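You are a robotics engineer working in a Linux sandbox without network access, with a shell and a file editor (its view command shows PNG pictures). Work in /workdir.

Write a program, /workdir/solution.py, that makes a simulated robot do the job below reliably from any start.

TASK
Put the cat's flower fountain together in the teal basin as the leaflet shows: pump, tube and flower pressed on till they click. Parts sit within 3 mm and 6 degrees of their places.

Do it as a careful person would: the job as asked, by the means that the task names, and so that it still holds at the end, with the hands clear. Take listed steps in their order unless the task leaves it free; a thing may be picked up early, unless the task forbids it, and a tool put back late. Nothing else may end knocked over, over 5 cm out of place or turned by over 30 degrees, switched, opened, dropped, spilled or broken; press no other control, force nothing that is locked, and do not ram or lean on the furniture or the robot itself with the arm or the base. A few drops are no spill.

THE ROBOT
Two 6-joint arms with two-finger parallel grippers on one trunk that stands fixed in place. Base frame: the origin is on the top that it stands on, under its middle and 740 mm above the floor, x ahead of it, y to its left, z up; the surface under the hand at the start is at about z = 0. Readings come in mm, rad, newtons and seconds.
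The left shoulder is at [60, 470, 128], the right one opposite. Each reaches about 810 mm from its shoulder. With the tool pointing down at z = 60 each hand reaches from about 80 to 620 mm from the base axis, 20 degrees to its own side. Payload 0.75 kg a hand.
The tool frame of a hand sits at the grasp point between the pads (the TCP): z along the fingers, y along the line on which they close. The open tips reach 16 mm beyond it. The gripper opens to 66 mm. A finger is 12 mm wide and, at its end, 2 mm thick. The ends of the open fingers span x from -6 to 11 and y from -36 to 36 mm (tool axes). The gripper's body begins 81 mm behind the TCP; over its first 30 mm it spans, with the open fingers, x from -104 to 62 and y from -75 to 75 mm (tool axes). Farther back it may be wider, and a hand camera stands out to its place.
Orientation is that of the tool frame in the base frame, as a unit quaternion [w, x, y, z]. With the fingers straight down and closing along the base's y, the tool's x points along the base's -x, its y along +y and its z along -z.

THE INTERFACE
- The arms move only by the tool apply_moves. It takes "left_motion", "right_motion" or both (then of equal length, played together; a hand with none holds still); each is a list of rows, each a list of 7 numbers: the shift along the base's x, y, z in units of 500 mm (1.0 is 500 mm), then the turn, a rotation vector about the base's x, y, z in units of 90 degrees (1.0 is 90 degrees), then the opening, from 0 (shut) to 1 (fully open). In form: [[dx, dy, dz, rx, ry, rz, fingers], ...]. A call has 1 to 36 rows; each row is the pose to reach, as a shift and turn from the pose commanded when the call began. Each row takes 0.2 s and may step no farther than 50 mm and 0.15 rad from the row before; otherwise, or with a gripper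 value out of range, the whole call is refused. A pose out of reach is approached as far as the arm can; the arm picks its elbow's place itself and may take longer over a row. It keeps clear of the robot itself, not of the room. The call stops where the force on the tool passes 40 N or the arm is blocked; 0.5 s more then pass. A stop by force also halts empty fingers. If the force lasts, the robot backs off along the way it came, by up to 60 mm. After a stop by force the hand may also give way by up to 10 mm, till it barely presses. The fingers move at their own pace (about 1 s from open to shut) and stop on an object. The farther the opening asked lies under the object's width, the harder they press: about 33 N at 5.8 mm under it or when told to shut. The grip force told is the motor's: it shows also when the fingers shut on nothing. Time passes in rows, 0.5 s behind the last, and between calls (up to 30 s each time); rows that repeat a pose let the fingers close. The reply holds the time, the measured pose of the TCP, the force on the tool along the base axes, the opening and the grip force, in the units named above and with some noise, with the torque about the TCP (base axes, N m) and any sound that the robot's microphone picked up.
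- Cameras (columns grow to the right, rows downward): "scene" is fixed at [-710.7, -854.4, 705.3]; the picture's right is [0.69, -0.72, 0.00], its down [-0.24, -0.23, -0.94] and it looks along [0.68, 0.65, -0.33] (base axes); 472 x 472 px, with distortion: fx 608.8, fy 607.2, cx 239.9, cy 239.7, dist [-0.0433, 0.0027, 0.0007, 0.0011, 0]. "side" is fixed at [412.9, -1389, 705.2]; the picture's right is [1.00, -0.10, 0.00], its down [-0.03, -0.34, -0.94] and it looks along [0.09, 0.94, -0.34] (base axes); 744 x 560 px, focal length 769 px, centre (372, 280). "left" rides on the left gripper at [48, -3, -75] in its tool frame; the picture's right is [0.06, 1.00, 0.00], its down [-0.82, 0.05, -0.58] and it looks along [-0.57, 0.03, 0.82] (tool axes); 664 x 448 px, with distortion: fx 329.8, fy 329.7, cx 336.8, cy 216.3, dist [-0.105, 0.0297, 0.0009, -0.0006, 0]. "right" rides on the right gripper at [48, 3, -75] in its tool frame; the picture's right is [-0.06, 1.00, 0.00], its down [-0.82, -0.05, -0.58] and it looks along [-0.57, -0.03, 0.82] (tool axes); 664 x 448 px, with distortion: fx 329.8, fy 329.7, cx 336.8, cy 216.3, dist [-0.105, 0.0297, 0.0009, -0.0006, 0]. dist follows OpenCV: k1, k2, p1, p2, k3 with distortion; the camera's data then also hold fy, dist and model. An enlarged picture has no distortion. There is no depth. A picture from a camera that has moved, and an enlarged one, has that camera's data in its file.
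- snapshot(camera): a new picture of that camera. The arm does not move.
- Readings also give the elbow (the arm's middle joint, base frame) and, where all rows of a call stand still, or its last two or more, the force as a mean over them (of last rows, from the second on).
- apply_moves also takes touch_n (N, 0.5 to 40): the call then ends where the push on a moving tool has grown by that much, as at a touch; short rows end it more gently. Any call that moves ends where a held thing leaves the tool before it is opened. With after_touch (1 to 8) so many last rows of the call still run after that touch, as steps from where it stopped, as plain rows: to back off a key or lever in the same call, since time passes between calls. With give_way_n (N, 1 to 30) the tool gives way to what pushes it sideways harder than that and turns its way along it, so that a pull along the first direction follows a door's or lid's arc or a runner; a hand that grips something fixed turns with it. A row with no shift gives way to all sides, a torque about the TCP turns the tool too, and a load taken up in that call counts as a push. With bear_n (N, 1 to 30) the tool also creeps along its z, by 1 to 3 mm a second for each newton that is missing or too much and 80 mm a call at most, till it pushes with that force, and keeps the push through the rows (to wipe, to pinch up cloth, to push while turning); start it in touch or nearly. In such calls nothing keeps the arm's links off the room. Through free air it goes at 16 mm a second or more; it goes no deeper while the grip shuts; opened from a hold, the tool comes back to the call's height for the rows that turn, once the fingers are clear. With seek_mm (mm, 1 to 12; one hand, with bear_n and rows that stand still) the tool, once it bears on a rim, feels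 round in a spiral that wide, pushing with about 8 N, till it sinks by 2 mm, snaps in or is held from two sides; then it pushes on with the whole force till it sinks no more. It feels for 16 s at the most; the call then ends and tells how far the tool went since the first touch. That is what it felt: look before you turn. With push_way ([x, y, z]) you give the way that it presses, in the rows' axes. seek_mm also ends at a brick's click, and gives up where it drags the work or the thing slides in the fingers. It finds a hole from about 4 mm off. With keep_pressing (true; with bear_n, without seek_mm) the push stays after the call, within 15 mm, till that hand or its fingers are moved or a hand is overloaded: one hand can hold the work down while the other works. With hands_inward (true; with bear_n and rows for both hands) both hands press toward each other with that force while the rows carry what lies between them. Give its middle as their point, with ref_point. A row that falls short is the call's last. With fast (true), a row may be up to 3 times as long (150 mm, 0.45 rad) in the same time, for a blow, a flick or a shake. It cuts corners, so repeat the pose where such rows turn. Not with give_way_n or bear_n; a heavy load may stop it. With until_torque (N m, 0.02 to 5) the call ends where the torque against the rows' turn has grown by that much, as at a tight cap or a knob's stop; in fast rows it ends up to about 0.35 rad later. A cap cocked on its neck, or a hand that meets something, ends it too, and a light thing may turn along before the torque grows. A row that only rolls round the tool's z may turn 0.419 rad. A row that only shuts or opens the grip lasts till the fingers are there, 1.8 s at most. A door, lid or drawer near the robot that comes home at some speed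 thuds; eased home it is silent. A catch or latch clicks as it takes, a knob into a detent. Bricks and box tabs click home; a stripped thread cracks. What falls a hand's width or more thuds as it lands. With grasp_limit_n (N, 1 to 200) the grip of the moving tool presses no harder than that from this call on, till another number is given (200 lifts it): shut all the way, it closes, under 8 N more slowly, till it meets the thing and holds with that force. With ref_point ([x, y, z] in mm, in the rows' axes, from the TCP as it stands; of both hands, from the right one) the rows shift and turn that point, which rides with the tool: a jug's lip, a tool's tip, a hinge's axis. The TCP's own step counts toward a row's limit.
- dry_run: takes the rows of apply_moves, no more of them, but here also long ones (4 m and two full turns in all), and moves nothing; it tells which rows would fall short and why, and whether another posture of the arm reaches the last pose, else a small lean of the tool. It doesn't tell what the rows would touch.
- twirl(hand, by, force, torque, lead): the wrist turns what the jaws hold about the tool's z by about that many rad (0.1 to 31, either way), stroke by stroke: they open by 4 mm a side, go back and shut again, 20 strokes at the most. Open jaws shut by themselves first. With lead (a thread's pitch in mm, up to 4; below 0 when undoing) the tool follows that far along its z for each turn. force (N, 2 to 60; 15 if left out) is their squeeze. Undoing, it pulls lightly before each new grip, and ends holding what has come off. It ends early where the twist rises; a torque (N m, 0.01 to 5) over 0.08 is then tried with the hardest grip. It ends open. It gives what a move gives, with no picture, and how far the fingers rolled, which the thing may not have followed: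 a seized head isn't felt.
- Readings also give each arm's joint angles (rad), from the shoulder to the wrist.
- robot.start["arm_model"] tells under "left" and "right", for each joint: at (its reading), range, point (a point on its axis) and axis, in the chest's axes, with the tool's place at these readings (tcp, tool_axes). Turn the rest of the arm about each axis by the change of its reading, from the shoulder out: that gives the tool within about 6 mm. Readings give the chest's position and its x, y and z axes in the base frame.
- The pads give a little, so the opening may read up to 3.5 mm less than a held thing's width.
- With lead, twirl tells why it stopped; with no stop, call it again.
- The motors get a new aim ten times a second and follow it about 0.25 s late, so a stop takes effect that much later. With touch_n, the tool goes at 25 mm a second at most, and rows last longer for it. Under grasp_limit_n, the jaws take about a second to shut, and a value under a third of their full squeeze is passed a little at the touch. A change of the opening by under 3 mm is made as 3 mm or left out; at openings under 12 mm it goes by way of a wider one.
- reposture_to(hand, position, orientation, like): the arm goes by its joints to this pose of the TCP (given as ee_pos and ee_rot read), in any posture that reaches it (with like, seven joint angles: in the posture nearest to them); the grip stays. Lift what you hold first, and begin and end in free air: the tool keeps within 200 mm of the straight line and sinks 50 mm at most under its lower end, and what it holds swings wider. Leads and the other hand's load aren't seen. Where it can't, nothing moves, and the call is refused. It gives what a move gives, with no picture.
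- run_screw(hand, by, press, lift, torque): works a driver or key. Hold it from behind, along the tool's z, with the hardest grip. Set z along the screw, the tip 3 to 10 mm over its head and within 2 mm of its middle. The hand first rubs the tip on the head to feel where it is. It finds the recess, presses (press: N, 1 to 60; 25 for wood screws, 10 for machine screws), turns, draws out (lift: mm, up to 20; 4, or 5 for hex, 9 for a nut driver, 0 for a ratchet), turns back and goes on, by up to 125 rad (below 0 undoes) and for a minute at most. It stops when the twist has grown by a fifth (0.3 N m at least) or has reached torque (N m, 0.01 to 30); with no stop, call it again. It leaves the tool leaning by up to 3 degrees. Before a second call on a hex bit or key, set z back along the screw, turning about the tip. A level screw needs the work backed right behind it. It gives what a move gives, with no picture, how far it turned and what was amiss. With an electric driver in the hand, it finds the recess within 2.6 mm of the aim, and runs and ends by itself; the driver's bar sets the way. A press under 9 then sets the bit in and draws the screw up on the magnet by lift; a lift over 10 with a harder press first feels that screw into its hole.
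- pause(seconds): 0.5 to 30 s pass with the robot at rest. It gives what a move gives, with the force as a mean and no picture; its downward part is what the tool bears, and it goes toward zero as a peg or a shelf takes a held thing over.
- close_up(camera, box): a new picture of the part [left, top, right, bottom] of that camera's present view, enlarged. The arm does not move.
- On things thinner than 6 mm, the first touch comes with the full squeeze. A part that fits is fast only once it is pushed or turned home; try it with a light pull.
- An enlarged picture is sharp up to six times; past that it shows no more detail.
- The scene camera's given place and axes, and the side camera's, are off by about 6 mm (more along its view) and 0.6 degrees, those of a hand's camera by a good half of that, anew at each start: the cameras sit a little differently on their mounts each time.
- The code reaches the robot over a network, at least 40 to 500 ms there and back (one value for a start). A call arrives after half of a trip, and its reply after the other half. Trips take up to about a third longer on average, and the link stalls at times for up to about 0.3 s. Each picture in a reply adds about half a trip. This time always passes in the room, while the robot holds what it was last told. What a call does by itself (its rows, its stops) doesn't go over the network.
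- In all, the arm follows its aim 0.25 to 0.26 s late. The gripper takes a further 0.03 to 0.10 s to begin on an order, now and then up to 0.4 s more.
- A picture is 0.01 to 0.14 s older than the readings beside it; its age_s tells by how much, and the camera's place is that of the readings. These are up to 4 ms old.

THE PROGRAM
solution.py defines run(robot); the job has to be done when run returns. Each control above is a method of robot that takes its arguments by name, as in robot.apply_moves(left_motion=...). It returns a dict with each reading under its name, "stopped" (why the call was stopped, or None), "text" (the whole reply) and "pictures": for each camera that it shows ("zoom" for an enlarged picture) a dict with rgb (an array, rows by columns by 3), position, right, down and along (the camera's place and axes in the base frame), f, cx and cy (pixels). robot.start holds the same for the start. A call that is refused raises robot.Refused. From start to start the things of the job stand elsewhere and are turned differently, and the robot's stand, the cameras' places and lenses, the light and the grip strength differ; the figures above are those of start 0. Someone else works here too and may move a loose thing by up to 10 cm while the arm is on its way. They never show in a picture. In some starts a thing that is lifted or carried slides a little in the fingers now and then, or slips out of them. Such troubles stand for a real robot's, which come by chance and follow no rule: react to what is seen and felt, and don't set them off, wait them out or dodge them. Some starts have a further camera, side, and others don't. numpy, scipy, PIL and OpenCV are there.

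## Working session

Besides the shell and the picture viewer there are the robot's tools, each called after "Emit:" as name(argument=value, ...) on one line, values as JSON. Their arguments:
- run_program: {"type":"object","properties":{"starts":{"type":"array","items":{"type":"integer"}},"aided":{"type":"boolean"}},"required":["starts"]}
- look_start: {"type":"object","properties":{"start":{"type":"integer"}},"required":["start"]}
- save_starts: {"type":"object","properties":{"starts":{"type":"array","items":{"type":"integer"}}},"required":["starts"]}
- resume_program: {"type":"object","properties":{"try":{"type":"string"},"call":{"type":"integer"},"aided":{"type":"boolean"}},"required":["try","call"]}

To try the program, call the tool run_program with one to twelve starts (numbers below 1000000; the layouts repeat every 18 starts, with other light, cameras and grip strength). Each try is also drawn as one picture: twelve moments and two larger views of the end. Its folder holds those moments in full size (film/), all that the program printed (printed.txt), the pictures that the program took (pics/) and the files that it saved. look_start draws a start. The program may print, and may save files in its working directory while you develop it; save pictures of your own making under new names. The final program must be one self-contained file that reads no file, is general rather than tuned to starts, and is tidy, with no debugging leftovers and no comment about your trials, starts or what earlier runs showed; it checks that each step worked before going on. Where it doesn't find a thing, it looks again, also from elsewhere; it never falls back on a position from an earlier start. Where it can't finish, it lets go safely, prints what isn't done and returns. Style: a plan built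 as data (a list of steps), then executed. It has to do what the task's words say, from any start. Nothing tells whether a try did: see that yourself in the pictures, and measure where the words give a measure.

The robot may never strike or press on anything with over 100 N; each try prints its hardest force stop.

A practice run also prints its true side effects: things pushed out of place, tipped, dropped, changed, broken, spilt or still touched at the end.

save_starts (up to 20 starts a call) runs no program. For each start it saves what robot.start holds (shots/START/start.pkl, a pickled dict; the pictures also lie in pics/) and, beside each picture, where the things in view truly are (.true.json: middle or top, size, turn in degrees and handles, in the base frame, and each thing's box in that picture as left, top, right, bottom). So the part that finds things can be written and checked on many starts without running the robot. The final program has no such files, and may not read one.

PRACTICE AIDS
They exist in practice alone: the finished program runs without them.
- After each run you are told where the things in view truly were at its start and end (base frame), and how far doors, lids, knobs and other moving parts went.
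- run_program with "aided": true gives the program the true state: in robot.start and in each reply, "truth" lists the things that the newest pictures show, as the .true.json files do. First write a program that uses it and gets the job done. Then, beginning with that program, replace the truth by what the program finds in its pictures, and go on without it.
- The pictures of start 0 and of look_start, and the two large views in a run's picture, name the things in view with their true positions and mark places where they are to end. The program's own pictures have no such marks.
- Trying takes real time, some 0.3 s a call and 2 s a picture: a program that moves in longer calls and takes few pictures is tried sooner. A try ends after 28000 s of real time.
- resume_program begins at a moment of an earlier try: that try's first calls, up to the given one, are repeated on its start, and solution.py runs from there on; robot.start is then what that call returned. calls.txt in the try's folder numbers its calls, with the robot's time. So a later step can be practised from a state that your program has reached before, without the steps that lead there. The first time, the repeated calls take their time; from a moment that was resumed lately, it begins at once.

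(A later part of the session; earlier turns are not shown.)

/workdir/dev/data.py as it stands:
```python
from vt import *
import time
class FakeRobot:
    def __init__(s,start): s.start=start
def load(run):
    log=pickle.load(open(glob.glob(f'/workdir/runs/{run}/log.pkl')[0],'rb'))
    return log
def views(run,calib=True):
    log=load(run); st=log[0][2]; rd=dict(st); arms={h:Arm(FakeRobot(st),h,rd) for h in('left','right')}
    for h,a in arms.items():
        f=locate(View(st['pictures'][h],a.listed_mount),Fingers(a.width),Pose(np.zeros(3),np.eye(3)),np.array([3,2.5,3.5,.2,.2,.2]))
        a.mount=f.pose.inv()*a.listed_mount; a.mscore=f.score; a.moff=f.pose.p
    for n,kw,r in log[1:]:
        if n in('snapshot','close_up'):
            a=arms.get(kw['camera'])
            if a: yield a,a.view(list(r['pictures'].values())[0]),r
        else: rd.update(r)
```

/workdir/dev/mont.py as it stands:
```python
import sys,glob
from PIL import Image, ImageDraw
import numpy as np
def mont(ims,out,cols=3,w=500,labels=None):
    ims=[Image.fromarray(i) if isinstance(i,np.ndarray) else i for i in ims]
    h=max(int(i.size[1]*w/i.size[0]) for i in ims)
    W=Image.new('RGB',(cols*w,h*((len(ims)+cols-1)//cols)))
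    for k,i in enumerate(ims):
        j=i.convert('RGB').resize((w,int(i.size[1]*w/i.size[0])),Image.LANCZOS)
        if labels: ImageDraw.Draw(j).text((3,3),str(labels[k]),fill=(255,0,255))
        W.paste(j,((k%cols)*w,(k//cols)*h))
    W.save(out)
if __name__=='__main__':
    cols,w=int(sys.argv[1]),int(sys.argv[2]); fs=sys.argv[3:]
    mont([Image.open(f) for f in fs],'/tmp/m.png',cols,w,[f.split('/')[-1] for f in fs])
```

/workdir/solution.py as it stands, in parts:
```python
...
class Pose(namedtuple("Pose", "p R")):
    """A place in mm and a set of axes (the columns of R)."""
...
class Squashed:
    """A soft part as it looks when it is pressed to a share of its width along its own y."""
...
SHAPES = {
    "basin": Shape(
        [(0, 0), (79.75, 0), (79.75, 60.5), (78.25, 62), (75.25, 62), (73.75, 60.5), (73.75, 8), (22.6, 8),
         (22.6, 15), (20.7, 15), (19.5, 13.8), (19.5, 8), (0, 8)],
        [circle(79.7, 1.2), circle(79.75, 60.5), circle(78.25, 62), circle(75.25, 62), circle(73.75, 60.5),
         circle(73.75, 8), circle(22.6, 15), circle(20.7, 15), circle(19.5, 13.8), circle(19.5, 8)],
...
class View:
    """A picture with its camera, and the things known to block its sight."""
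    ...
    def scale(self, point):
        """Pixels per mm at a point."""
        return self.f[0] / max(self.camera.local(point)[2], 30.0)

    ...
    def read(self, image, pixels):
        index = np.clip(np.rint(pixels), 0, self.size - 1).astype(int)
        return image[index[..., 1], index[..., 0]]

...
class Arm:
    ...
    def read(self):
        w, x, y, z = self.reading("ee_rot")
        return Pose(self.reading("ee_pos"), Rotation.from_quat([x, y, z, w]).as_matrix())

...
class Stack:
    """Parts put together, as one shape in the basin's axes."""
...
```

View /tmp/m.png

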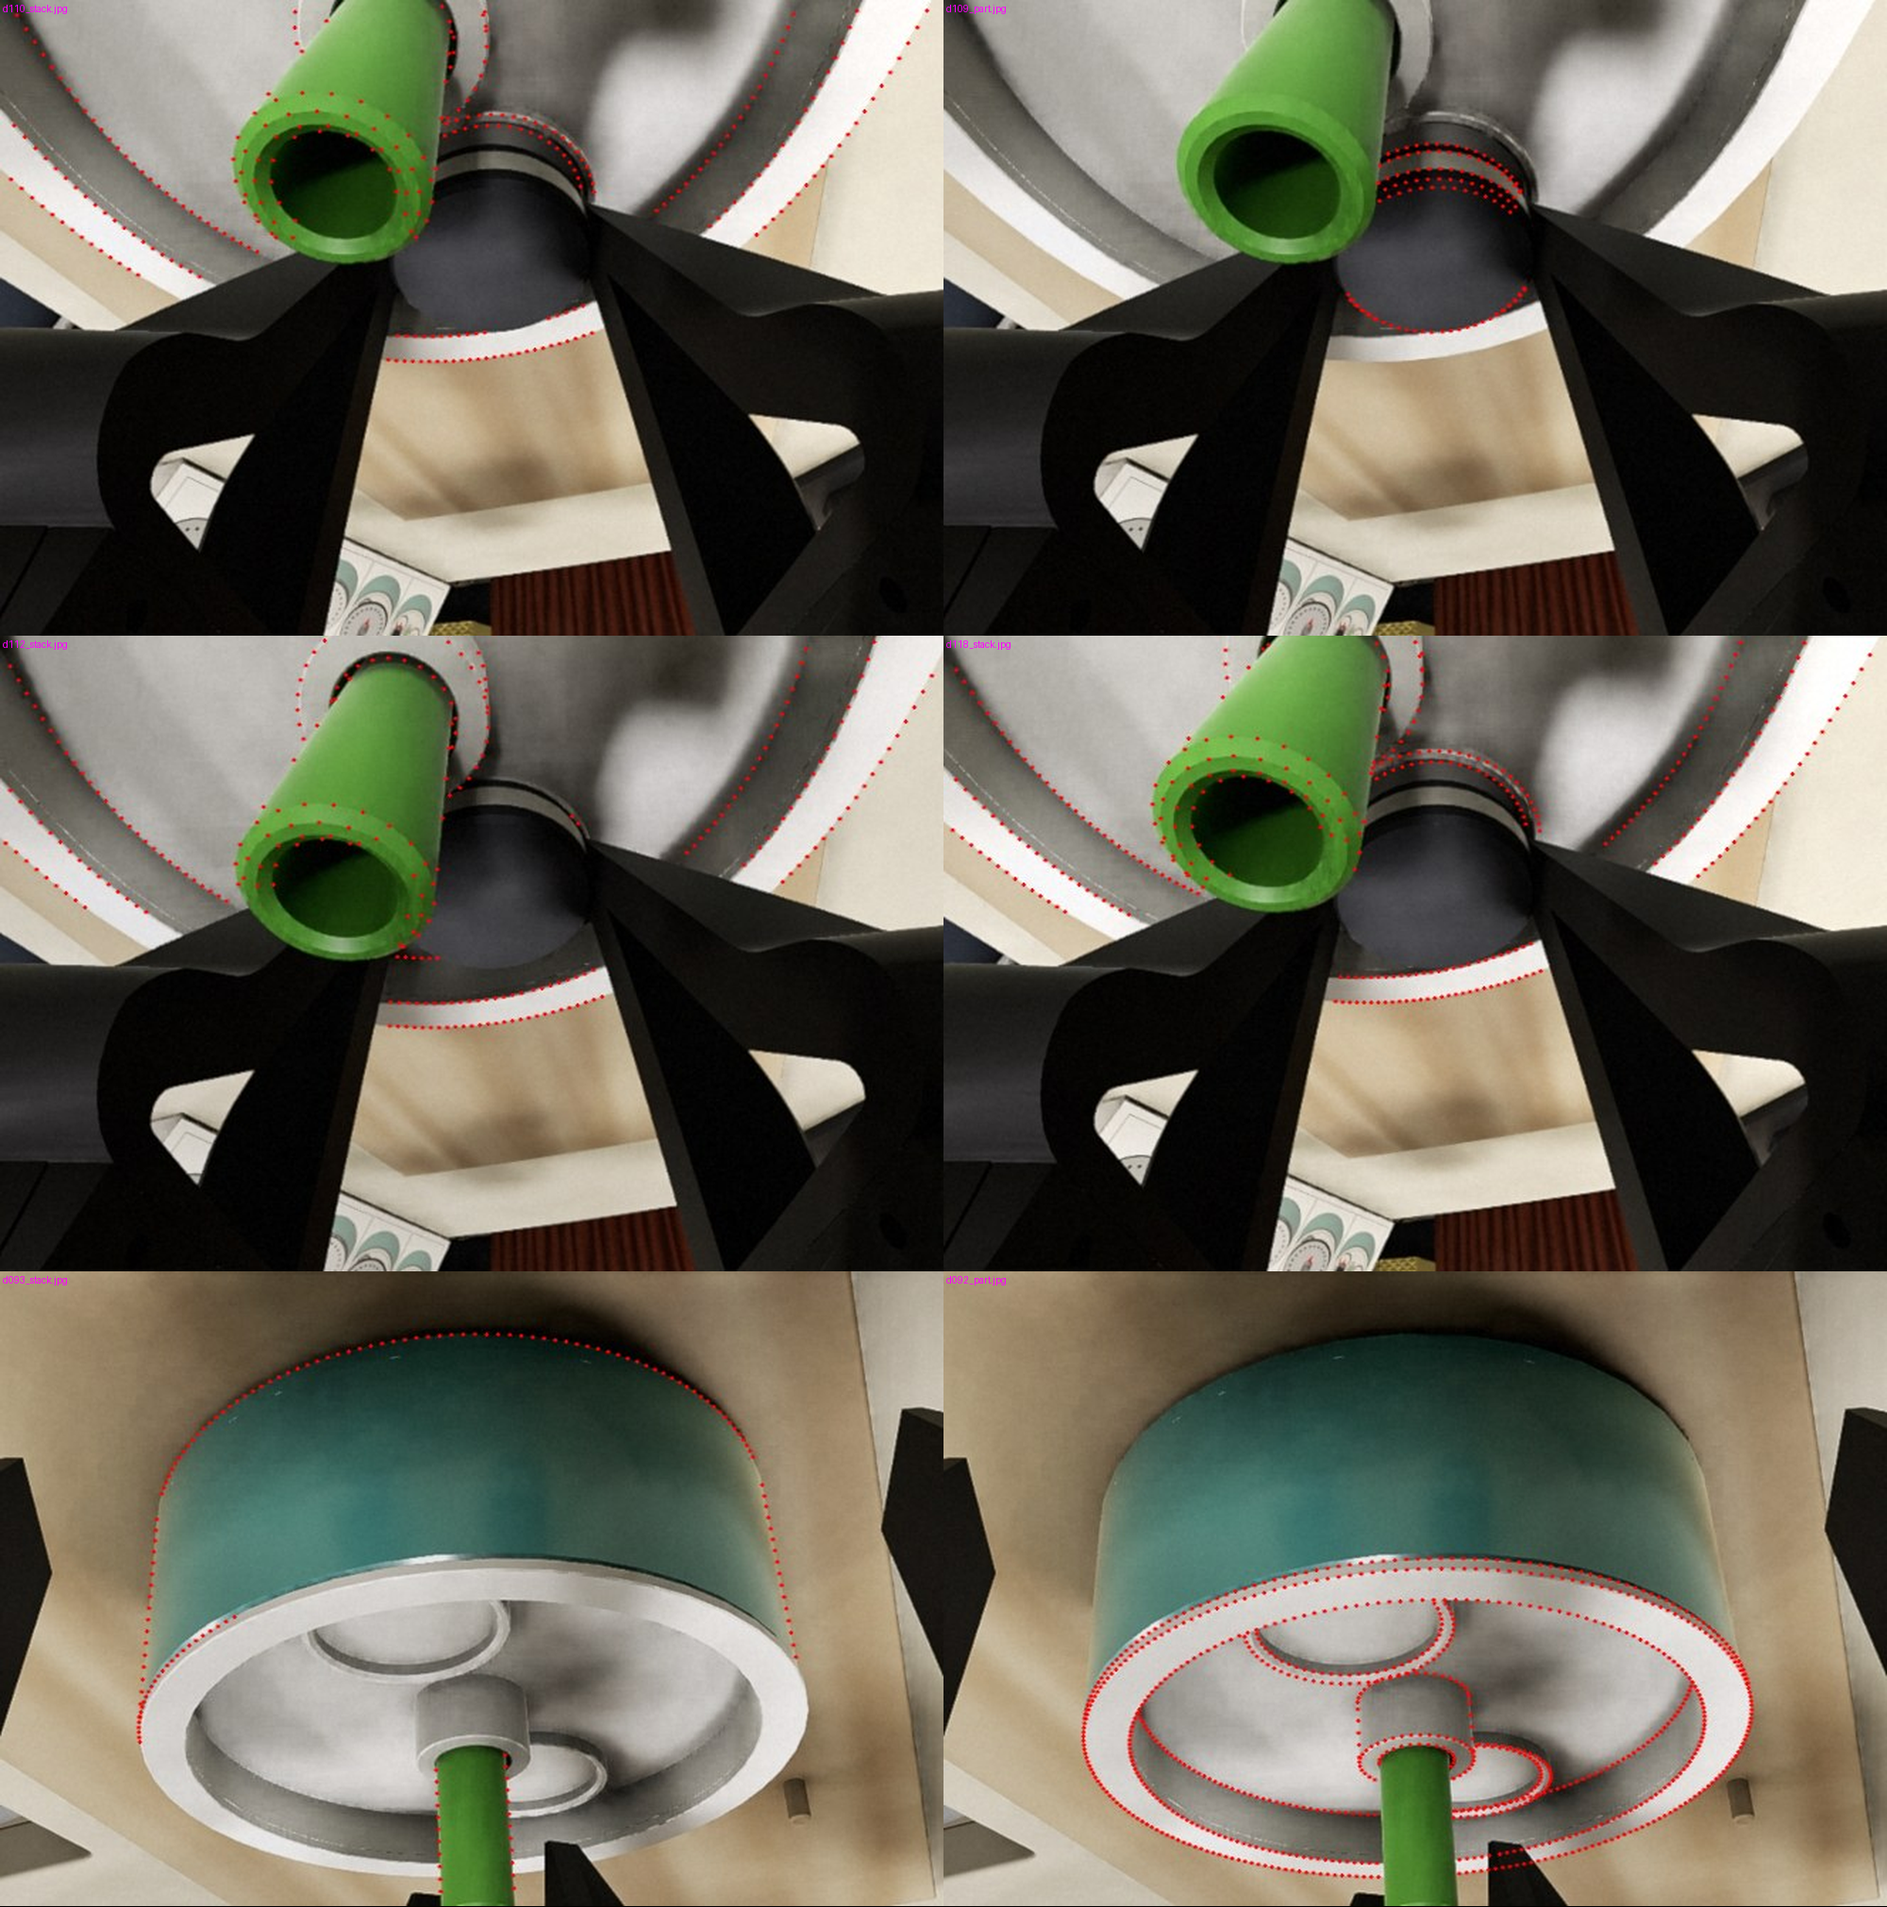

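```bash
cd /workdir/runs/015_start0; grep -v 'press\|SOUND' log.txt | cut -c1-190 | sed -n '228,285p' | grep -v 'spot\|see '; for s in 1 2 4; do echo == $s; grep -v '   \[\|press\|above\|SOUND' ../015_start$s/log.txt | cut -c1-150; done
```

```text
293   [148] stack score 0.75 seen 627 moved [ 0.4 -0.0  0.1] turned [ 0.0 -0.1 -1.1] 
297   [149] part score 0.78 seen 288 moved [-0.5  0.4  0.0] turned [-0.2 -0.0  0.0] near 0.78 wide 0.79
297   [150] stack score 0.75 seen 693 moved [-0.3  0.1  0.3] turned [-0.0  0.0  1.7] 
297 over [ 0.1 -1.2  5.6] tilt 0.6 [([3.0, 42.0, 35.0], [66.0, 81.0], 1), ([-6.0, -142.0, -24.0], [8.0, 22.0], 0)]
298 lower -3 [ 2.2 -1.4  3.7] tilt [-0.1 -0.1  0.1] F [-1.1 -0.7 11.5] w 38.7
298 STUCK 3.737719973513606
300   [151] part score 0.75 seen 270 moved [-0.1 -0.5  0.4] turned [ 0.1  0.4 -0.0] near 0.75 wide 0.75
300   [152] stack score 0.74 seen 678 moved [ 0.2  0.0 -0.1] turned [0.0 0.1 0.4] 
302   [153] part score 0.81 seen 317 moved [ 0.1  0.4 -0.5] turned [-0.1 -0.4  0.0] near 0.81 wide 0.80
302   [154] stack score 0.72 seen 670 moved [-0.3  0.0 -0.1] turned [ 0.0  0.0 -2.0] 
302 over [0.3 1.1 4.6] tilt 0.5 [([2.0, 43.0, 34.0], [65.0, 80.0], 1), ([-6.0, -142.0, -24.0], [8.0, 22.0], 0)]
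303 lower -3 [2.1 1.4 4.1] tilt [-0.3 -0.2  0.1] F [-0.6 -0.7 11.4] w 38.7
303 STUCK 4.1102779775806795
305   [155] part score 0.80 seen 282 moved [-0.1 -0.3  0.2] turned [-0.1 -0.1  0.0] near 0.80 wide 0.80
305   [156] stack score 0.74 seen 594 moved [ 0.2 -0.1 -0.1] turned [-0.0 -0.0  0.0] 
305 TROUBLE pod the pod would not go in [([0.0, 39.0, 29.0], [60.0, 76.0], 2), ([-6.0, -142.0, -24.0], [8.0, 22.0], 0)]
319   [157] stack score 0.68 seen 2204 moved [0.5 2.1 2.0] turned [0.6 0.1 0.4] 
322   [158] stack score 0.75 seen 1093 moved [ 1.2 -2.1 -2.5] turned [-0.5 -0.9  0.3] 
325   [159] stack score 0.68 seen 1365 moved [-1.6  1.2  1.2] turned [0.4 0.5 1.2] 
330   [160] stack score 0.71 seen 2182 moved [4.4 1.8 0.6] turned [ 0.7 -0.5  0.2] 
333   [161] stack score 0.74 seen 1568 moved [ 1.6  1.7 -3.1] turned [ 0.5 -0.1  1.9] 
336 pick pod yaw 68 of 68 lean 12 clear 17
341 above [ 1.0  0.4 24.9]
343 down [0.8 0.7 0.1]
344 gripped 38.7 19.0
348   [168] part score 0.83 seen 365 moved [0.1 0.2 0.3] turned [-0.6  0.4 -0.0] near 0.83 wide 0.66
348   [169] stack score 0.74 seen 931 moved [-3.8 -0.6  5.8] turned [-1.4  0.3  1.3] 
350   [170] part score 0.85 seen 336 moved [ 0.1 -0.1 -0.3] turned [-0.2 -0.1  0.0] near 0.85 wide 0.85
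350   [171] stack score 0.73 seen 794 moved [ 0.0 -0.5  0.0] turned [0.1 0.0 0.2] 
354   [172] part score 0.82 seen 344 moved [-0.3 -0.1  0.4] turned [-0.0 -0.0  0.0] near 0.82 wide 0.83
354   [173] stack score 0.74 seen 714 moved [-0.3  0.2  0.1] turned [ 0.0  0.0 -0.0] 
354 over [-0.0 -0.1  5.1] tilt 0.3 [([0.0, 43.0, 34.0], [66.0, 81.0], 1), ([-6.0, -142.0, -24.0], [8.0, 22.0], 0)]
355 lower -3 [0.9 0.1 1.7] tilt [-0.1 -0.1 -0.0] F [-0.9 -1.1  8.1] w 38.4
358   [174] part score 0.63 seen 505 moved [1.0 0.7 0.8] turned [ 3.6 -1.0 -0.0] near 0.57 wide 0.63
358   [175] stack score 0.69 seen 973 moved [-0.1  1.3  0.0] turned [ 0.2 -0.3 -1.2] 
358 CONFIRM pod [ 0.5 -0.4  0.6] tilt 3.4 [([1.0, 44.0, 25.0], [57.0, 71.0], 0), ([-6.0, -142.0, -24.0], [8.0, 22.0], 0)]
358 pick pod yaw 67 of 67 lean 12 clear 22
365 above [ 0.6 -0.3 25.4]
367 down [ 0.4 -0.2  0.5]
368 gripped 38.7 21.4
372   [179] part score 0.80 seen 369 moved [0.3 0.4 0.6] turned [ 0.5  0.1 -0.0] near 0.80 wide 0.66
372   [180] stack score 0.75 seen 1394 moved [ 0.6 -0.2  0.5] turned [ 0.4 -0.0  0.0] 
374   [181] part score 0.83 seen 371 moved [ 0.0  0.2 -0.1] turned [-0.2  0.3 -0.0] near 0.83 wide 0.66
374   [182] stack score 0.64 seen 1424 moved [-0.0  0.2  0.2] turned [-0.0  0.2 -0.4] 
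378   [183] part score 0.85 seen 369 moved [-0.1 -0.6 -0.1] turned [-0.1  0.1  0.0] near 0.85 wide 0.66
378   [184] stack score 0.64 seen 1402 moved [-0.2 -0.2 -0.1] turned [ 0.0 -0.0  0.2] 
378 over [-0.6  0.1  5.1] tilt 0.2 [([1.0, 44.0, 25.0], [57.0, 71.0], 0), ([-3.0, -43.0, 35.0], [67.0, 81.0], 0)]
379 lower -3 [-0.0  0.1  1.2] tilt [ 0.2 -0.1  0.1] F [-1.5 -1.0  7.7] w 38.7
382   [185] part score 0.74 seen 460 moved [ 0.3 -0.5 -1.4] turned [ 5.3 -2.7 -0.0] near 0.62 wide 0.74
== 1
  0 mount 0.9844949676821428 [-2.4 -0.6  2.4]
  0 mount 0.9231310431803469 [-5.0  2.2  3.8]
 30 pick pump yaw -55 of -70 lean 12 clear 14
 40 down [0.8 0.2 0.9]
 41 gripped 36.3 32.5
 51 over [-1.0  0.4  5.6] tilt 0.3 [([1.0, 1.0, 12.0], [29.0, 73.0], 0)]
 53 over [ 3.6 -0.4  4.6] tilt 0.9 [([0.0, -1.0, 11.0], [28.0, 72.0], 0)]
 57 over [-1.2 -0.7  5.9] tilt 0.4 [([-1.0, 4.0, 12.0], [28.0, 73.0], 0)]
 61 over [-1.4 -0.5  6.2] tilt 0.3 [([-1.0, 3.0, 12.0], [29.0, 73.0], 1)]
 63 over [ 1.1 -0.1  3.9] tilt 0.6 [([0.0, 2.0, 10.0], [27.0, 71.0], 1)]
 64 lower -2 [ 2.3 -0.8  0.9] tilt [ 0.4 -0.8 -0.1] F [ 1.4 -1.1  5.4] w 36.3
 72 CONFIRM pump [ 0.1 -0.3 -0.4] tilt 0.4 [([0.0, 0.0, -1.0], [16.0, 60.0], 0)]
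 72 pick collar yaw -71 of -71 lean 12 clear 19
 81 down [ 0.4  2.1 -0.1]
 82 STOPPED stopped in row 2 (left hand): the held thing left the tool; the commanded pose is now the measured one
 82 gripped 52.8 0.8
 92 over [1.4 0.2 5.3] tilt 0.1 [([1.0, -1.0, 23.0], [51.0, 73.0], 0)]
 95 over [0.0 0.6 5.3] tilt 0.4 [([1.0, 0.0, 23.0], [51.0, 73.0], 0)]
 96 lower 14 [ 0.1 -0.2 15.9] tilt [-0.1 -0.5  0.0] F [1.0 0.4 1.9] w 53.4
 97 lower -3 [ 0.7 -0.4 -0.8] tilt [ 0.1 -0.7  0.0] F [ 1.1 -0.2  0.1] w 53.5
100 CONFIRM collar [-0.1  0.6 -0.1] tilt 0.1 [([0.0, 1.0, -5.0], [23.0, 45.0], 0)]
100 pick tube yaw -71 of -71 lean 12 clear 60
109 down [ 1.5  0.5 -1.1]
110 gripped 15.6 32.8
120 over [ 0.3 -0.6  5.2] tilt 0.6 [([0.0, 0.0, 60.0], [65.0, 133.0], 1)]
121 lower 5 [-0.4 -0.3  5.5] tilt [ 0.2 -0.6  0.1] F [ 0.9 -0.6  0.8] w 15.6
122 lower 0 [ 0.1 -0.5  1.7] tilt [ 0.3 -0.7  0.1] F [1.3 0.1 6.1] w 15.6
131 CONFIRM tube [ 0.0 -0.1  1.2] tilt 0.6 [([0.0, 0.0, 41.0], [46.0, 114.0], 0)]
131 pick dish yaw -71 of -71 lean 12 clear 101
143 down [-0.2  0.2  0.2]
144 gripped 26.6 32.8
157 over [-0.6  0.1  4.9] tilt 0.3 [([0.0, 1.0, 90.0], [118.0, 140.0], 0)]
158 lower 51 [-0.8 -0.5 50.6] tilt [ 0.3 -0.1 -0.2] F [ 1.3  0.6 -0.6] w 26.6
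159 lower -3 [-0.3 -0.9 -0.4] tilt [ 0.2 -0.4  0.0] F [-0.5  0.1  8.4] w 26.6
163 CONFIRM dish [-0.7 -1.8  1.7] tilt 1.5 [([0.0, 1.0, 25.0], [54.0, 74.0], 0)]
163 pick pod yaw 70 of 70 lean 12 clear 16
174 down [2.5 1.2 0.7]
175 gripped 38.7 20.2
185 over [ 0.4 -0.3  5.6] tilt 0.4 [([2.0, -43.0, 35.0], [67.0, 82.0], 0), ([8.0, -142.0, -24.0], [8.0, 22.0], 0)]
186 lower -3 [ 1.3 -0.2  0.5] tilt [ 0.1 -0.0 -0.2] F [-0.6  0.2  7.8] w 38.7
189 CONFIRM pod [ 0.9  0.9 -0.9] tilt 4.4 [([0.0, -44.0, 25.0], [57.0, 71.0], 0), ([8.0, -142.0, -24.0], [8.0, 22.0], 0)]
189 pick pod yaw 73 of 73 lean 12 clear 23
197 down [ 0.7  1.4 -0.4]
198 gripped 38.5 19.3
208 over [0.7 0.0 4.9] tilt 0.6 [([0.0, -44.0, 25.0], [57.0, 71.0], 0), ([1.0, 44.0, 34.0], [66.0, 80.0], 1)]
209 lower -3 [0.9 0.4 2.5] tilt [ 0.3  0.1 -0.2] F [-0.1 -1.3 11.2] w 38.5
212 CONFIRM pod [-0.4 -1.0  0.4] tilt 0.3 [([0.0, -43.0, 25.0], [57.0, 71.0], 0), ([1.0, 42.0, 25.0], [57.0, 71.0], 0)]
212 pick disc yaw 72 of 72 lean 12 clear 78
221 down [1.3 0.2 0.2]
222 gripped 28.6 33.3
237 over [ 0.1 -0.3  5.7] tilt 0.6 [([1.0, 0.0, 94.0], [118.0, 147.0], 1)]
238 lower 32 [-0.6 -0.1 31.6] tilt [ 0.2  0.6 -0.2] F [ 0.9 -0.2  0.3] w 28.6
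239 lower -3 [ 0.3  0.3 -0.1] tilt [ 0.2  0.3 -0.2] F [-1.1 -0.1  8.2] w 28.6
243 CONFIRM disc [-1.2  2.3  0.7] tilt 1.2 [([0.0, 1.0, 47.0], [73.0, 99.0], 0)]
243 pick flower yaw 72 of 72 lean 12 clear 53
254 down [0.8 1.7 0.3]
255 gripped 20.6 32.7
265 over [ 0.3 -0.0  4.4] tilt 0.2 [([0.0, 0.0, 96.0], [119.0, 152.0], 1)]
266 lower 2 [ 0.5 -0.2  1.1] tilt [0.1 0.3 0.0] F [ 0.5 -0.4  0.7] w 20.6
267 lower 0 [ 1.0 -0.3  0.6] tilt [-0.1  0.1 -0.1] F [ 0.3 -0.1  4.0] w 20.6
275 CONFIRM flower [ 0.5  0.2 -1.5] tilt 1.0 [([0.0, 0.0, 80.0], [103.0, 135.0], 0)]
== 2
  0 mount 0.9717865261038635 [0.8 2.7 0.7]
  0 mount 0.9676817565547076 [-0.9  1.4  2.0]
 33 pick pump yaw -65 of -65 lean 12 clear 13
 43 down [ 0.0  0.7 -0.3]
 44 gripped 36.5 30.6
 53 over [3.3 0.1 6.1] tilt 1.6 [([0.0, 0.0, 12.0], [29.0, 73.0], 1)]
 56 over [0.2 0.2 5.2] tilt 0.1 [([0.0, 3.0, 11.0], [27.0, 72.0], 1)]
 57 lower -2 [2.7 0.1 1.9] tilt [ 0.1 -0.4  0.0] F [-1.2  1.0  7.7] w 36.5
 66 CONFIRM pump [ 0.2 -0.4 -0.4] tilt 0.4 [([0.0, 0.0, -1.0], [16.0, 60.0], 0)]
 66 pick collar yaw -82 of -67 lean 12 clear 22
 74 down [0.3 1.4 0.0]
 75 gripped 55.3 0.0
 79 TROUBLE collar the part is not seen where it should be [([18.0, 143.0, -20.0], [8.0, 30.0], 0)]
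 84 STOPPED stopped in row 4 (left hand): the force on the tool changed by as much as was asked; the commanded pose now lies on the row's line, as far
 97 pick collar yaw -66 of -66 lean 12 clear 24
105 down [-0.5  1.1  0.9]
106 STOPPED stopped in row 3 (left hand): the held thing left the tool; the commanded pose is now the measured one
106 gripped 53.8 1.0
114 over [0.6 0.0 4.9] tilt 0.5 [([1.0, -1.0, 23.0], [51.0, 73.0], 0)]
115 lower 14 [ 0.3 -0.5 13.7] tilt [ 0.4 -0.2  0.2] F [0.2 1.0 1.1] w 53.8
116 lower -3 [ 2.0 -0.7 -2.2] tilt [ 0.4 -0.5  0.0] F [-0.0  0.4  2.7] w 54.0
119 CONFIRM collar [-0.1 -0.2 -0.1] tilt 0.2 [([0.0, -1.0, -5.0], [23.0, 45.0], 0)]
130 pick tube yaw -65 of -65 lean 12 clear 59
145 TROUBLE tube the hand could not be lined up with the tube [([-44.0, 199.0, 3.0], [8.0, 76.0], 0)]
159 pick tube yaw -65 of -65 lean 12 clear 59
168 down [ 2.0 -0.8 -5.5]
172 down [ 1.4  0.2 -1.4]
173 gripped 16.0 31.0
182 over [-0.2 -0.3  5.0] tilt 0.5 [([0.0, -1.0, 60.0], [65.0, 133.0], 1)]
183 lower 5 [ 0.7 -0.2  5.4] tilt [ 0.5 -0.5  0.0] F [ 1.1 -0.1  1.5] w 15.8
184 lower 0 [ 0.9 -0.4  0.9] tilt [ 0.4 -0.6  0.0] F [ 0.3 -0.5  2.9] w 15.8
206 on top [ 2.5 -0.9  0.5] tilt [ 0.2 -0.9 -0.1] F [ 0.6 -0.0  5.9] w 0.0
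214 CONFIRM tube [0.0 0.3 0.4] tilt 0.2 [([0.0, 0.0, 41.0], [46.0, 114.0], 0)]
214 pick dish yaw -67 of -67 lean 12 clear 104
222 down [0.2 1.8 0.4]
223 gripped 27.0 31.5
237 over [ 0.3 -0.2  4.6] tilt 0.7 [([0.0, 0.0, 90.0], [118.0, 140.0], 1)]
238 lower 51 [-0.6 -0.4 50.8] tilt [-0.0  0.7 -0.0] F [ 0.1 -0.1  0.6] w 27.0
239 lower -3 [ 0.6 -0.6 -0.7] tilt [0.0 0.4 0.0] F [-1.4  0.4  7.4] w 27.0
243 CONFIRM dish [-0.7 -0.9 -0.3] tilt 0.7 [([0.0, 0.0, 25.0], [54.0, 74.0], 0)]
243 pick pod yaw 20 of -70 lean 12 clear 16
254 down [ 0.5 -2.0 -1.4]
255 gripped 38.8 20.7
264 over [ 0.7 -0.0  4.3] tilt 0.4 [([4.0, 43.0, 34.0], [66.0, 80.0], 0), ([-9.0, -143.0, -24.0], [8.0, 22.0], 0)]
265 lower -3 [3.3 0.4 2.0] tilt [ 0.2 -0.3 -0.1] F [-2.9  0.4 12.0] w 38.8
268 CONFIRM pod [-1.9 -0.3 -0.3] tilt 0.2 [([0.0, 43.0, 25.0], [57.0, 71.0], 0), ([-7.0, -145.0, -24.0], [8.0, 22.0], 0)]
285 pick pod yaw 71 of 71 lean 12 clear 40
293 down [-0.3 -0.8  0.3]
294 gripped 38.8 19.7
304 over [ 1.3 -0.5  4.3] tilt 0.2 [([0.0, 43.0, 25.0], [57.0, 71.0], 0), ([0.0, -42.0, 33.0], [65.0, 80.0], 0)]
307 over [ 1.0 -0.3  4.9] tilt 0.2 [([0.0, 43.0, 25.0], [57.0, 71.0], 0), ([0.0, -43.0, 35.0], [66.0, 81.0], 0)]
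309 over [0.4 0.1 5.1] tilt 0.0 [([0.0, 43.0, 25.0], [57.0, 71.0], 0), ([-1.0, -43.0, 35.0], [67.0, 81.0], 0)]
310 lower -3 [1.0 0.1 0.6] tilt [ 0.0 -0.3  0.1] F [-1.6  0.6  5.2] w 38.8
313 CONFIRM pod [-2.0 -1.8  4.0] tilt 2.9 [([1.0, 42.0, 25.0], [57.0, 71.0], 0), ([0.0, -44.0, 25.0], [57.0, 71.0], 0)]
313 TROUBLE pod the pod does not sit in its place [([1.0, 42.0, 25.0], [57.0, 71.0], 0), ([0.0, -44.0, 25.0], [57.0, 71.0], 0)]
376 TROUBLE pod the pod was not found [([1.0, 42.0, 25.0], [57.0, 71.0], 0), ([0.0, -44.0, 25.0], [57.0, 71.0], 0)]
439 TROUBLE pod the pod was not found [([1.0, 42.0, 25.0], [57.0, 71.0], 0), ([0.0, -44.0, 25.0], [57.0, 71.0], 0)]
== 4
  0 mount 0.9758699644217218 [-2.0  3.5  2.2]
  0 mount 0.9541311057653552 [-1.6 -1.2  2.2]
 34 pick pump yaw -64 of -64 lean 12 clear 13
 44 down [ 1.6 -1.6 -0.9]
 45 gripped 36.2 33.5
 54 over [-0.1  0.4  3.8] tilt 0.3 [([1.0, 1.0, 10.0], [27.0, 71.0], 1)]
 55 lower -2 [1.0 0.2 0.8] tilt [-0.1  0.1  0.0] F [ 0.3 -0.3  3.9] w 36.2
 64 CONFIRM pump [-0.0 -0.0 -0.3] tilt 0.1 [([0.0, 0.0, -1.0], [16.0, 60.0], 0)]
 64 pick collar yaw -79 of -64 lean 12 clear 19
 73 down [ 0.8 -2.3  1.3]
 74 STOPPED stopped in row 3 (left hand): the held thing left the tool; the commanded pose is now the measured one
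 74 gripped 52.6 1.1
 82 over [-0.1  0.3  5.5] tilt 0.7 [([1.0, 0.0, 24.0], [51.0, 74.0], 0)]
 83 lower 14 [ 0.1  0.0 14.7] tilt [ 0.6 -0.7 -0.1] F [1.2 0.5 0.1] w 52.8
 84 lower -3 [-0.1  0.3 -2.6] tilt [ 0.7 -0.5 -0.1] F [-0.2  0.8  4.0] w 52.4
 87 CONFIRM collar [-0.0 -0.2 -0.1] tilt 0.1 [([0.0, 0.0, -5.0], [23.0, 45.0], 0)]
 87 pick tube yaw -65 of -65 lean 12 clear 62
100 down [-0.8  0.1 -0.4]
101 gripped 15.8 32.9
110 over [-0.0  0.1  6.1] tilt 0.2 [([0.0, 0.0, 61.0], [66.0, 134.0], 0)]
111 lower 5 [0.1 0.0 5.1] tilt [-0.2  0.2 -0.0] F [1.1 0.6 1.9] w 15.6
112 lower 0 [0.6 0.2 1.1] tilt [-0.1  0.3  0.0] F [-0.5  0.5  6.8] w 15.6
120 CONFIRM tube [0.1 0.2 0.3] tilt 0.0 [([0.0, 0.0, 41.0], [46.0, 114.0], 0)]
120 pick dish yaw -65 of -65 lean 12 clear 103
128 down [-0.3 -0.9 -0.5]
129 gripped 27.2 33.0
142 over [-0.2  0.2  5.9] tilt 0.4 [([0.0, 1.0, 91.0], [119.0, 141.0], 1)]
143 lower 51 [-0.3 -0.1 50.4] tilt [-0.0  0.6  0.0] F [0.7 0.2 0.9] w 27.2
144 lower -3 [-0.9  0.1 -0.1] tilt [0.0 0.2 0.0] F [-0.8  0.2  4.3] w 27.2
148 CONFIRM dish [-0.1  0.3 -1.7] tilt 0.3 [([0.0, 1.0, 25.0], [54.0, 74.0], 0)]
148 pick pod yaw 67 of 67 lean 16 clear 16
159 down [0.9 2.0 0.6]
160 gripped 38.4 21.4
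170 over [-0.3  0.4  6.4] tilt 0.4 [([5.0, 42.0, 37.0], [68.0, 83.0], 0), ([-11.0, -141.0, -24.0], [8.0, 22.0], 0)]
171 lower -3 [0.4 0.4 0.6] tilt [-0.1  0.2 -0.0] F [-1.2 -1.3  7.4] w 38.4
174 CONFIRM pod [-2.1  0.1 -0.7] tilt 0.1 [([5.0, 43.0, 25.0], [57.0, 71.0], 0), ([-11.0, -141.0, -24.0], [8.0, 22.0], 0)]
174 pick pod yaw 65 of 65 lean 12 clear 23
183 down [-0.2 -0.7 -1.0]
184 gripped 38.6 19.9
194 over [0.2 1.0 4.5] tilt 0.4 [([5.0, 42.0, 25.0], [57.0, 71.0], 0), ([-6.0, -43.0, 34.0], [66.0, 81.0], 0)]
196 over [0.4 0.7 4.4] tilt 0.3 [([5.0, 42.0, 25.0], [57.0, 71.0], 0), ([-5.0, -43.0, 34.0], [66.0, 81.0], 1)]
197 lower -3 [1.7 1.5 1.7] tilt [ 0.3 -0.4  0.1] F [-1.1 -0.5 10.2] w 38.4
200 CONFIRM pod [ 0.3  0.5 -0.4] tilt 0.6 [([5.0, 43.0, 25.0], [57.0, 71.0], 0), ([-5.0, -42.0, 25.0], [57.0, 71.0], 0)]
200 pick disc yaw 66 of 66 lean 12 clear 78
209 down [ 1.6  0.9 -0.1]
210 gripped 28.6 33.2
225 over [0.9 0.1 7.2] tilt 0.4 [([0.0, 2.0, 96.0], [121.0, 148.0], 0)]
230 over [ 1.3 -0.8  4.7] tilt 0.4 [([1.0, 2.0, 93.0], [119.0, 146.0], 0)]
235 over [ 0.1 -0.7  6.2] tilt 0.4 [([1.0, 1.0, 95.0], [120.0, 147.0], 0)]
236 lower 32 [-0.5  0.1 32.2] tilt [ 0.1  0.3 -0.0] F [-0.2  0.0  0.5] w 28.6
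237 lower -3 [-0.1  0.0 -0.6] tilt [ 0.0  0.2 -0.1] F [ 0.6 -0.2  9.1] w 28.6
241 CONFIRM disc [-0.1 -0.1 -0.5] tilt 0.1 [([0.0, 1.0, 47.0], [73.0, 99.0], 0)]
241 pick flower yaw 66 of 66 lean 12 clear 57
253 down [ 0.6 -0.4  0.2]
254 gripped 20.4 32.7
262 over [-0.1 -0.3  5.5] tilt 0.1 [([0.0, 0.0, 98.0], [120.0, 153.0], 1)]
263 lower 2 [0.1 0.5 1.5] tilt [-0.1 -0.0  0.0] F [ 0.5 -0.7  1.1] w 20.4
264 lower 0 [0.8 0.3 0.7] tilt [-0.1 -0.1 -0.0] F [ 0.2 -1.3  1.8] w 20.4
273 CONFIRM flower [ 0.2 -0.0 -1.7] tilt 1.3 [([0.0, 0.0, 80.0], [103.0, 135.0], 0)]
```

```bash
cd /workdir; cat > dev/replay.py <<'EOF'
"""replay.py RUN: rerun a try's own solution.py on its logged replies; saves runs/RUN/cases.pkl (inputs of every fit)."""
import sys, os, pickle, tempfile
import numpy as np
run = '/workdir/runs/' + sys.argv[1]
log = pickle.load(open(run + '/log.pkl', 'rb'))
class Refused(Exception): pass
class Replay:
    Refused = Refused
    def __init__(s): s.start, s.i = log[0][2], 0
    def __getattr__(s, name):
        def call(**kw):
            s.i += 1
            assert log[s.i][0] == name, (s.i, name, log[s.i][0])
            return log[s.i][2]
        return call
G = {}
exec(compile(open(run + '/solution.py').read(), 'solution', 'exec'), G)
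robot = Replay(); cases = []
def P(p): return (np.array(p.p), np.array(p.R))
def spec(sh):
    for k, v in G['SHAPES'].items():
        if v is sh: return k
    if type(sh).__name__ == 'Stack': return ('stack', [(spec(s), P(p)) for s, p in sh.parts])
    if type(sh).__name__ == 'Squashed': return ('squashed', spec(sh.shape), sh.scale[1])
    return ('other',)
def dbg(tag, view, items, fit, guess, extra=''):
    i = robot.i
    while log[i][0] not in ('snapshot', 'close_up'): i -= 1
    j = next(j for j in range(i, 0, -1) if log[j][0] in ('snapshot', 'close_up') and list(log[j][2]['pictures'].values())[0]['rgb'].shape == view.rgb.shape and (np.asarray(list(log[j][2]['pictures'].values())[0]['rgb']) == view.rgb).all())
    pic = list(log[j][2]['pictures'].values())[0]
    cases.append(dict(n=len(cases) + 1, tag=tag, call=j, side=log[j][1]['camera'], pic={k: v for k, v in pic.items()}, camera=P(view.camera), tool=P(view.tool), covered=np.packbits(view.covered), blockers=[(spec(s), P(p)) for s, p in view.blockers], shape=spec(items[0][0]), guess=P(guess), pose=P(fit.pose), score=fit.score, truth=log[j][2].get('truth')))
G['dbg'] = dbg; G['say'] = lambda *a: None; G['Logged'].save = lambda s: None
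os.chdir(tempfile.mkdtemp())
try: G['run'](robot)
finally:
    print(sys.argv[1], 'replayed', robot.i, 'of', len(log) - 1, len(cases), 'cases')
    pickle.dump(cases, open(run + '/cases.pkl', 'wb'))
EOF
cat >> dev/data.py <<'EOF'
def unspec(s):
    if isinstance(s,str): return SHAPES[s]
    if s[0]=='stack': return Stack([(k,Pose(*p)) for k,p in s[1]])
    if s[0]=='squashed': return Squashed(SHAPES[s[1]],s[2])
class Case:
    def __init__(s,c,run):
        s.__dict__.update(c); s.run=run; s.guess=Pose(*c['guess']); s.pose=Pose(*c['pose']); s.spec=c['shape']; s.shape=unspec(c['shape'])
    def view(s):
        v=View(s.pic,Pose(*s.camera)); v.tool=Pose(*s.tool)
        v.covered=np.unpackbits(s.covered)[:v.covered.size].reshape(v.covered.shape)
        v.blockers=[(unspec(k),Pose(*p)) for k,p in s.blockers]
        return v
def cases(run): return [Case(c,run) for c in pickle.load(open(f'/workdir/runs/{run}/cases.pkl','rb'))]
EOF
time (for s in 0 2; do python3 dev/replay.py 015_start$s | tail -1 & done; wait; for s in 1 4; do python3 dev/replay.py 015_start$s | tail -1 & done; wait); du -sh runs; df -h /workdir | tail -1
```

```text
015_start2 replayed 441 of 441 185 cases
015_start0 replayed 500 of 500 222 cases
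015_start4 replayed 275 of 275 118 cases
015_start1 replayed 277 of 277 117 cases
1.9G	runs
/dev/vda        252G  3.5G   78G   5% /
real	3m15.310s
user	6m7.759s
sys	0m2.321s
```

```bash
cd /workdir/runs; python3 ../dev/mont.py 3 660 015_start0/d106* 015_start0/d098* 015_start0/d174* 015_start0/d185* $(grep -B2 'CONFIRM pod' 015_start2/log.txt | grep 'part score' | sed 's/.*\[\([0-9]*\)\] part.*/\1/' | xargs printf '015_start2/d%03d_part.jpg ')
```

```text
(no output)
```

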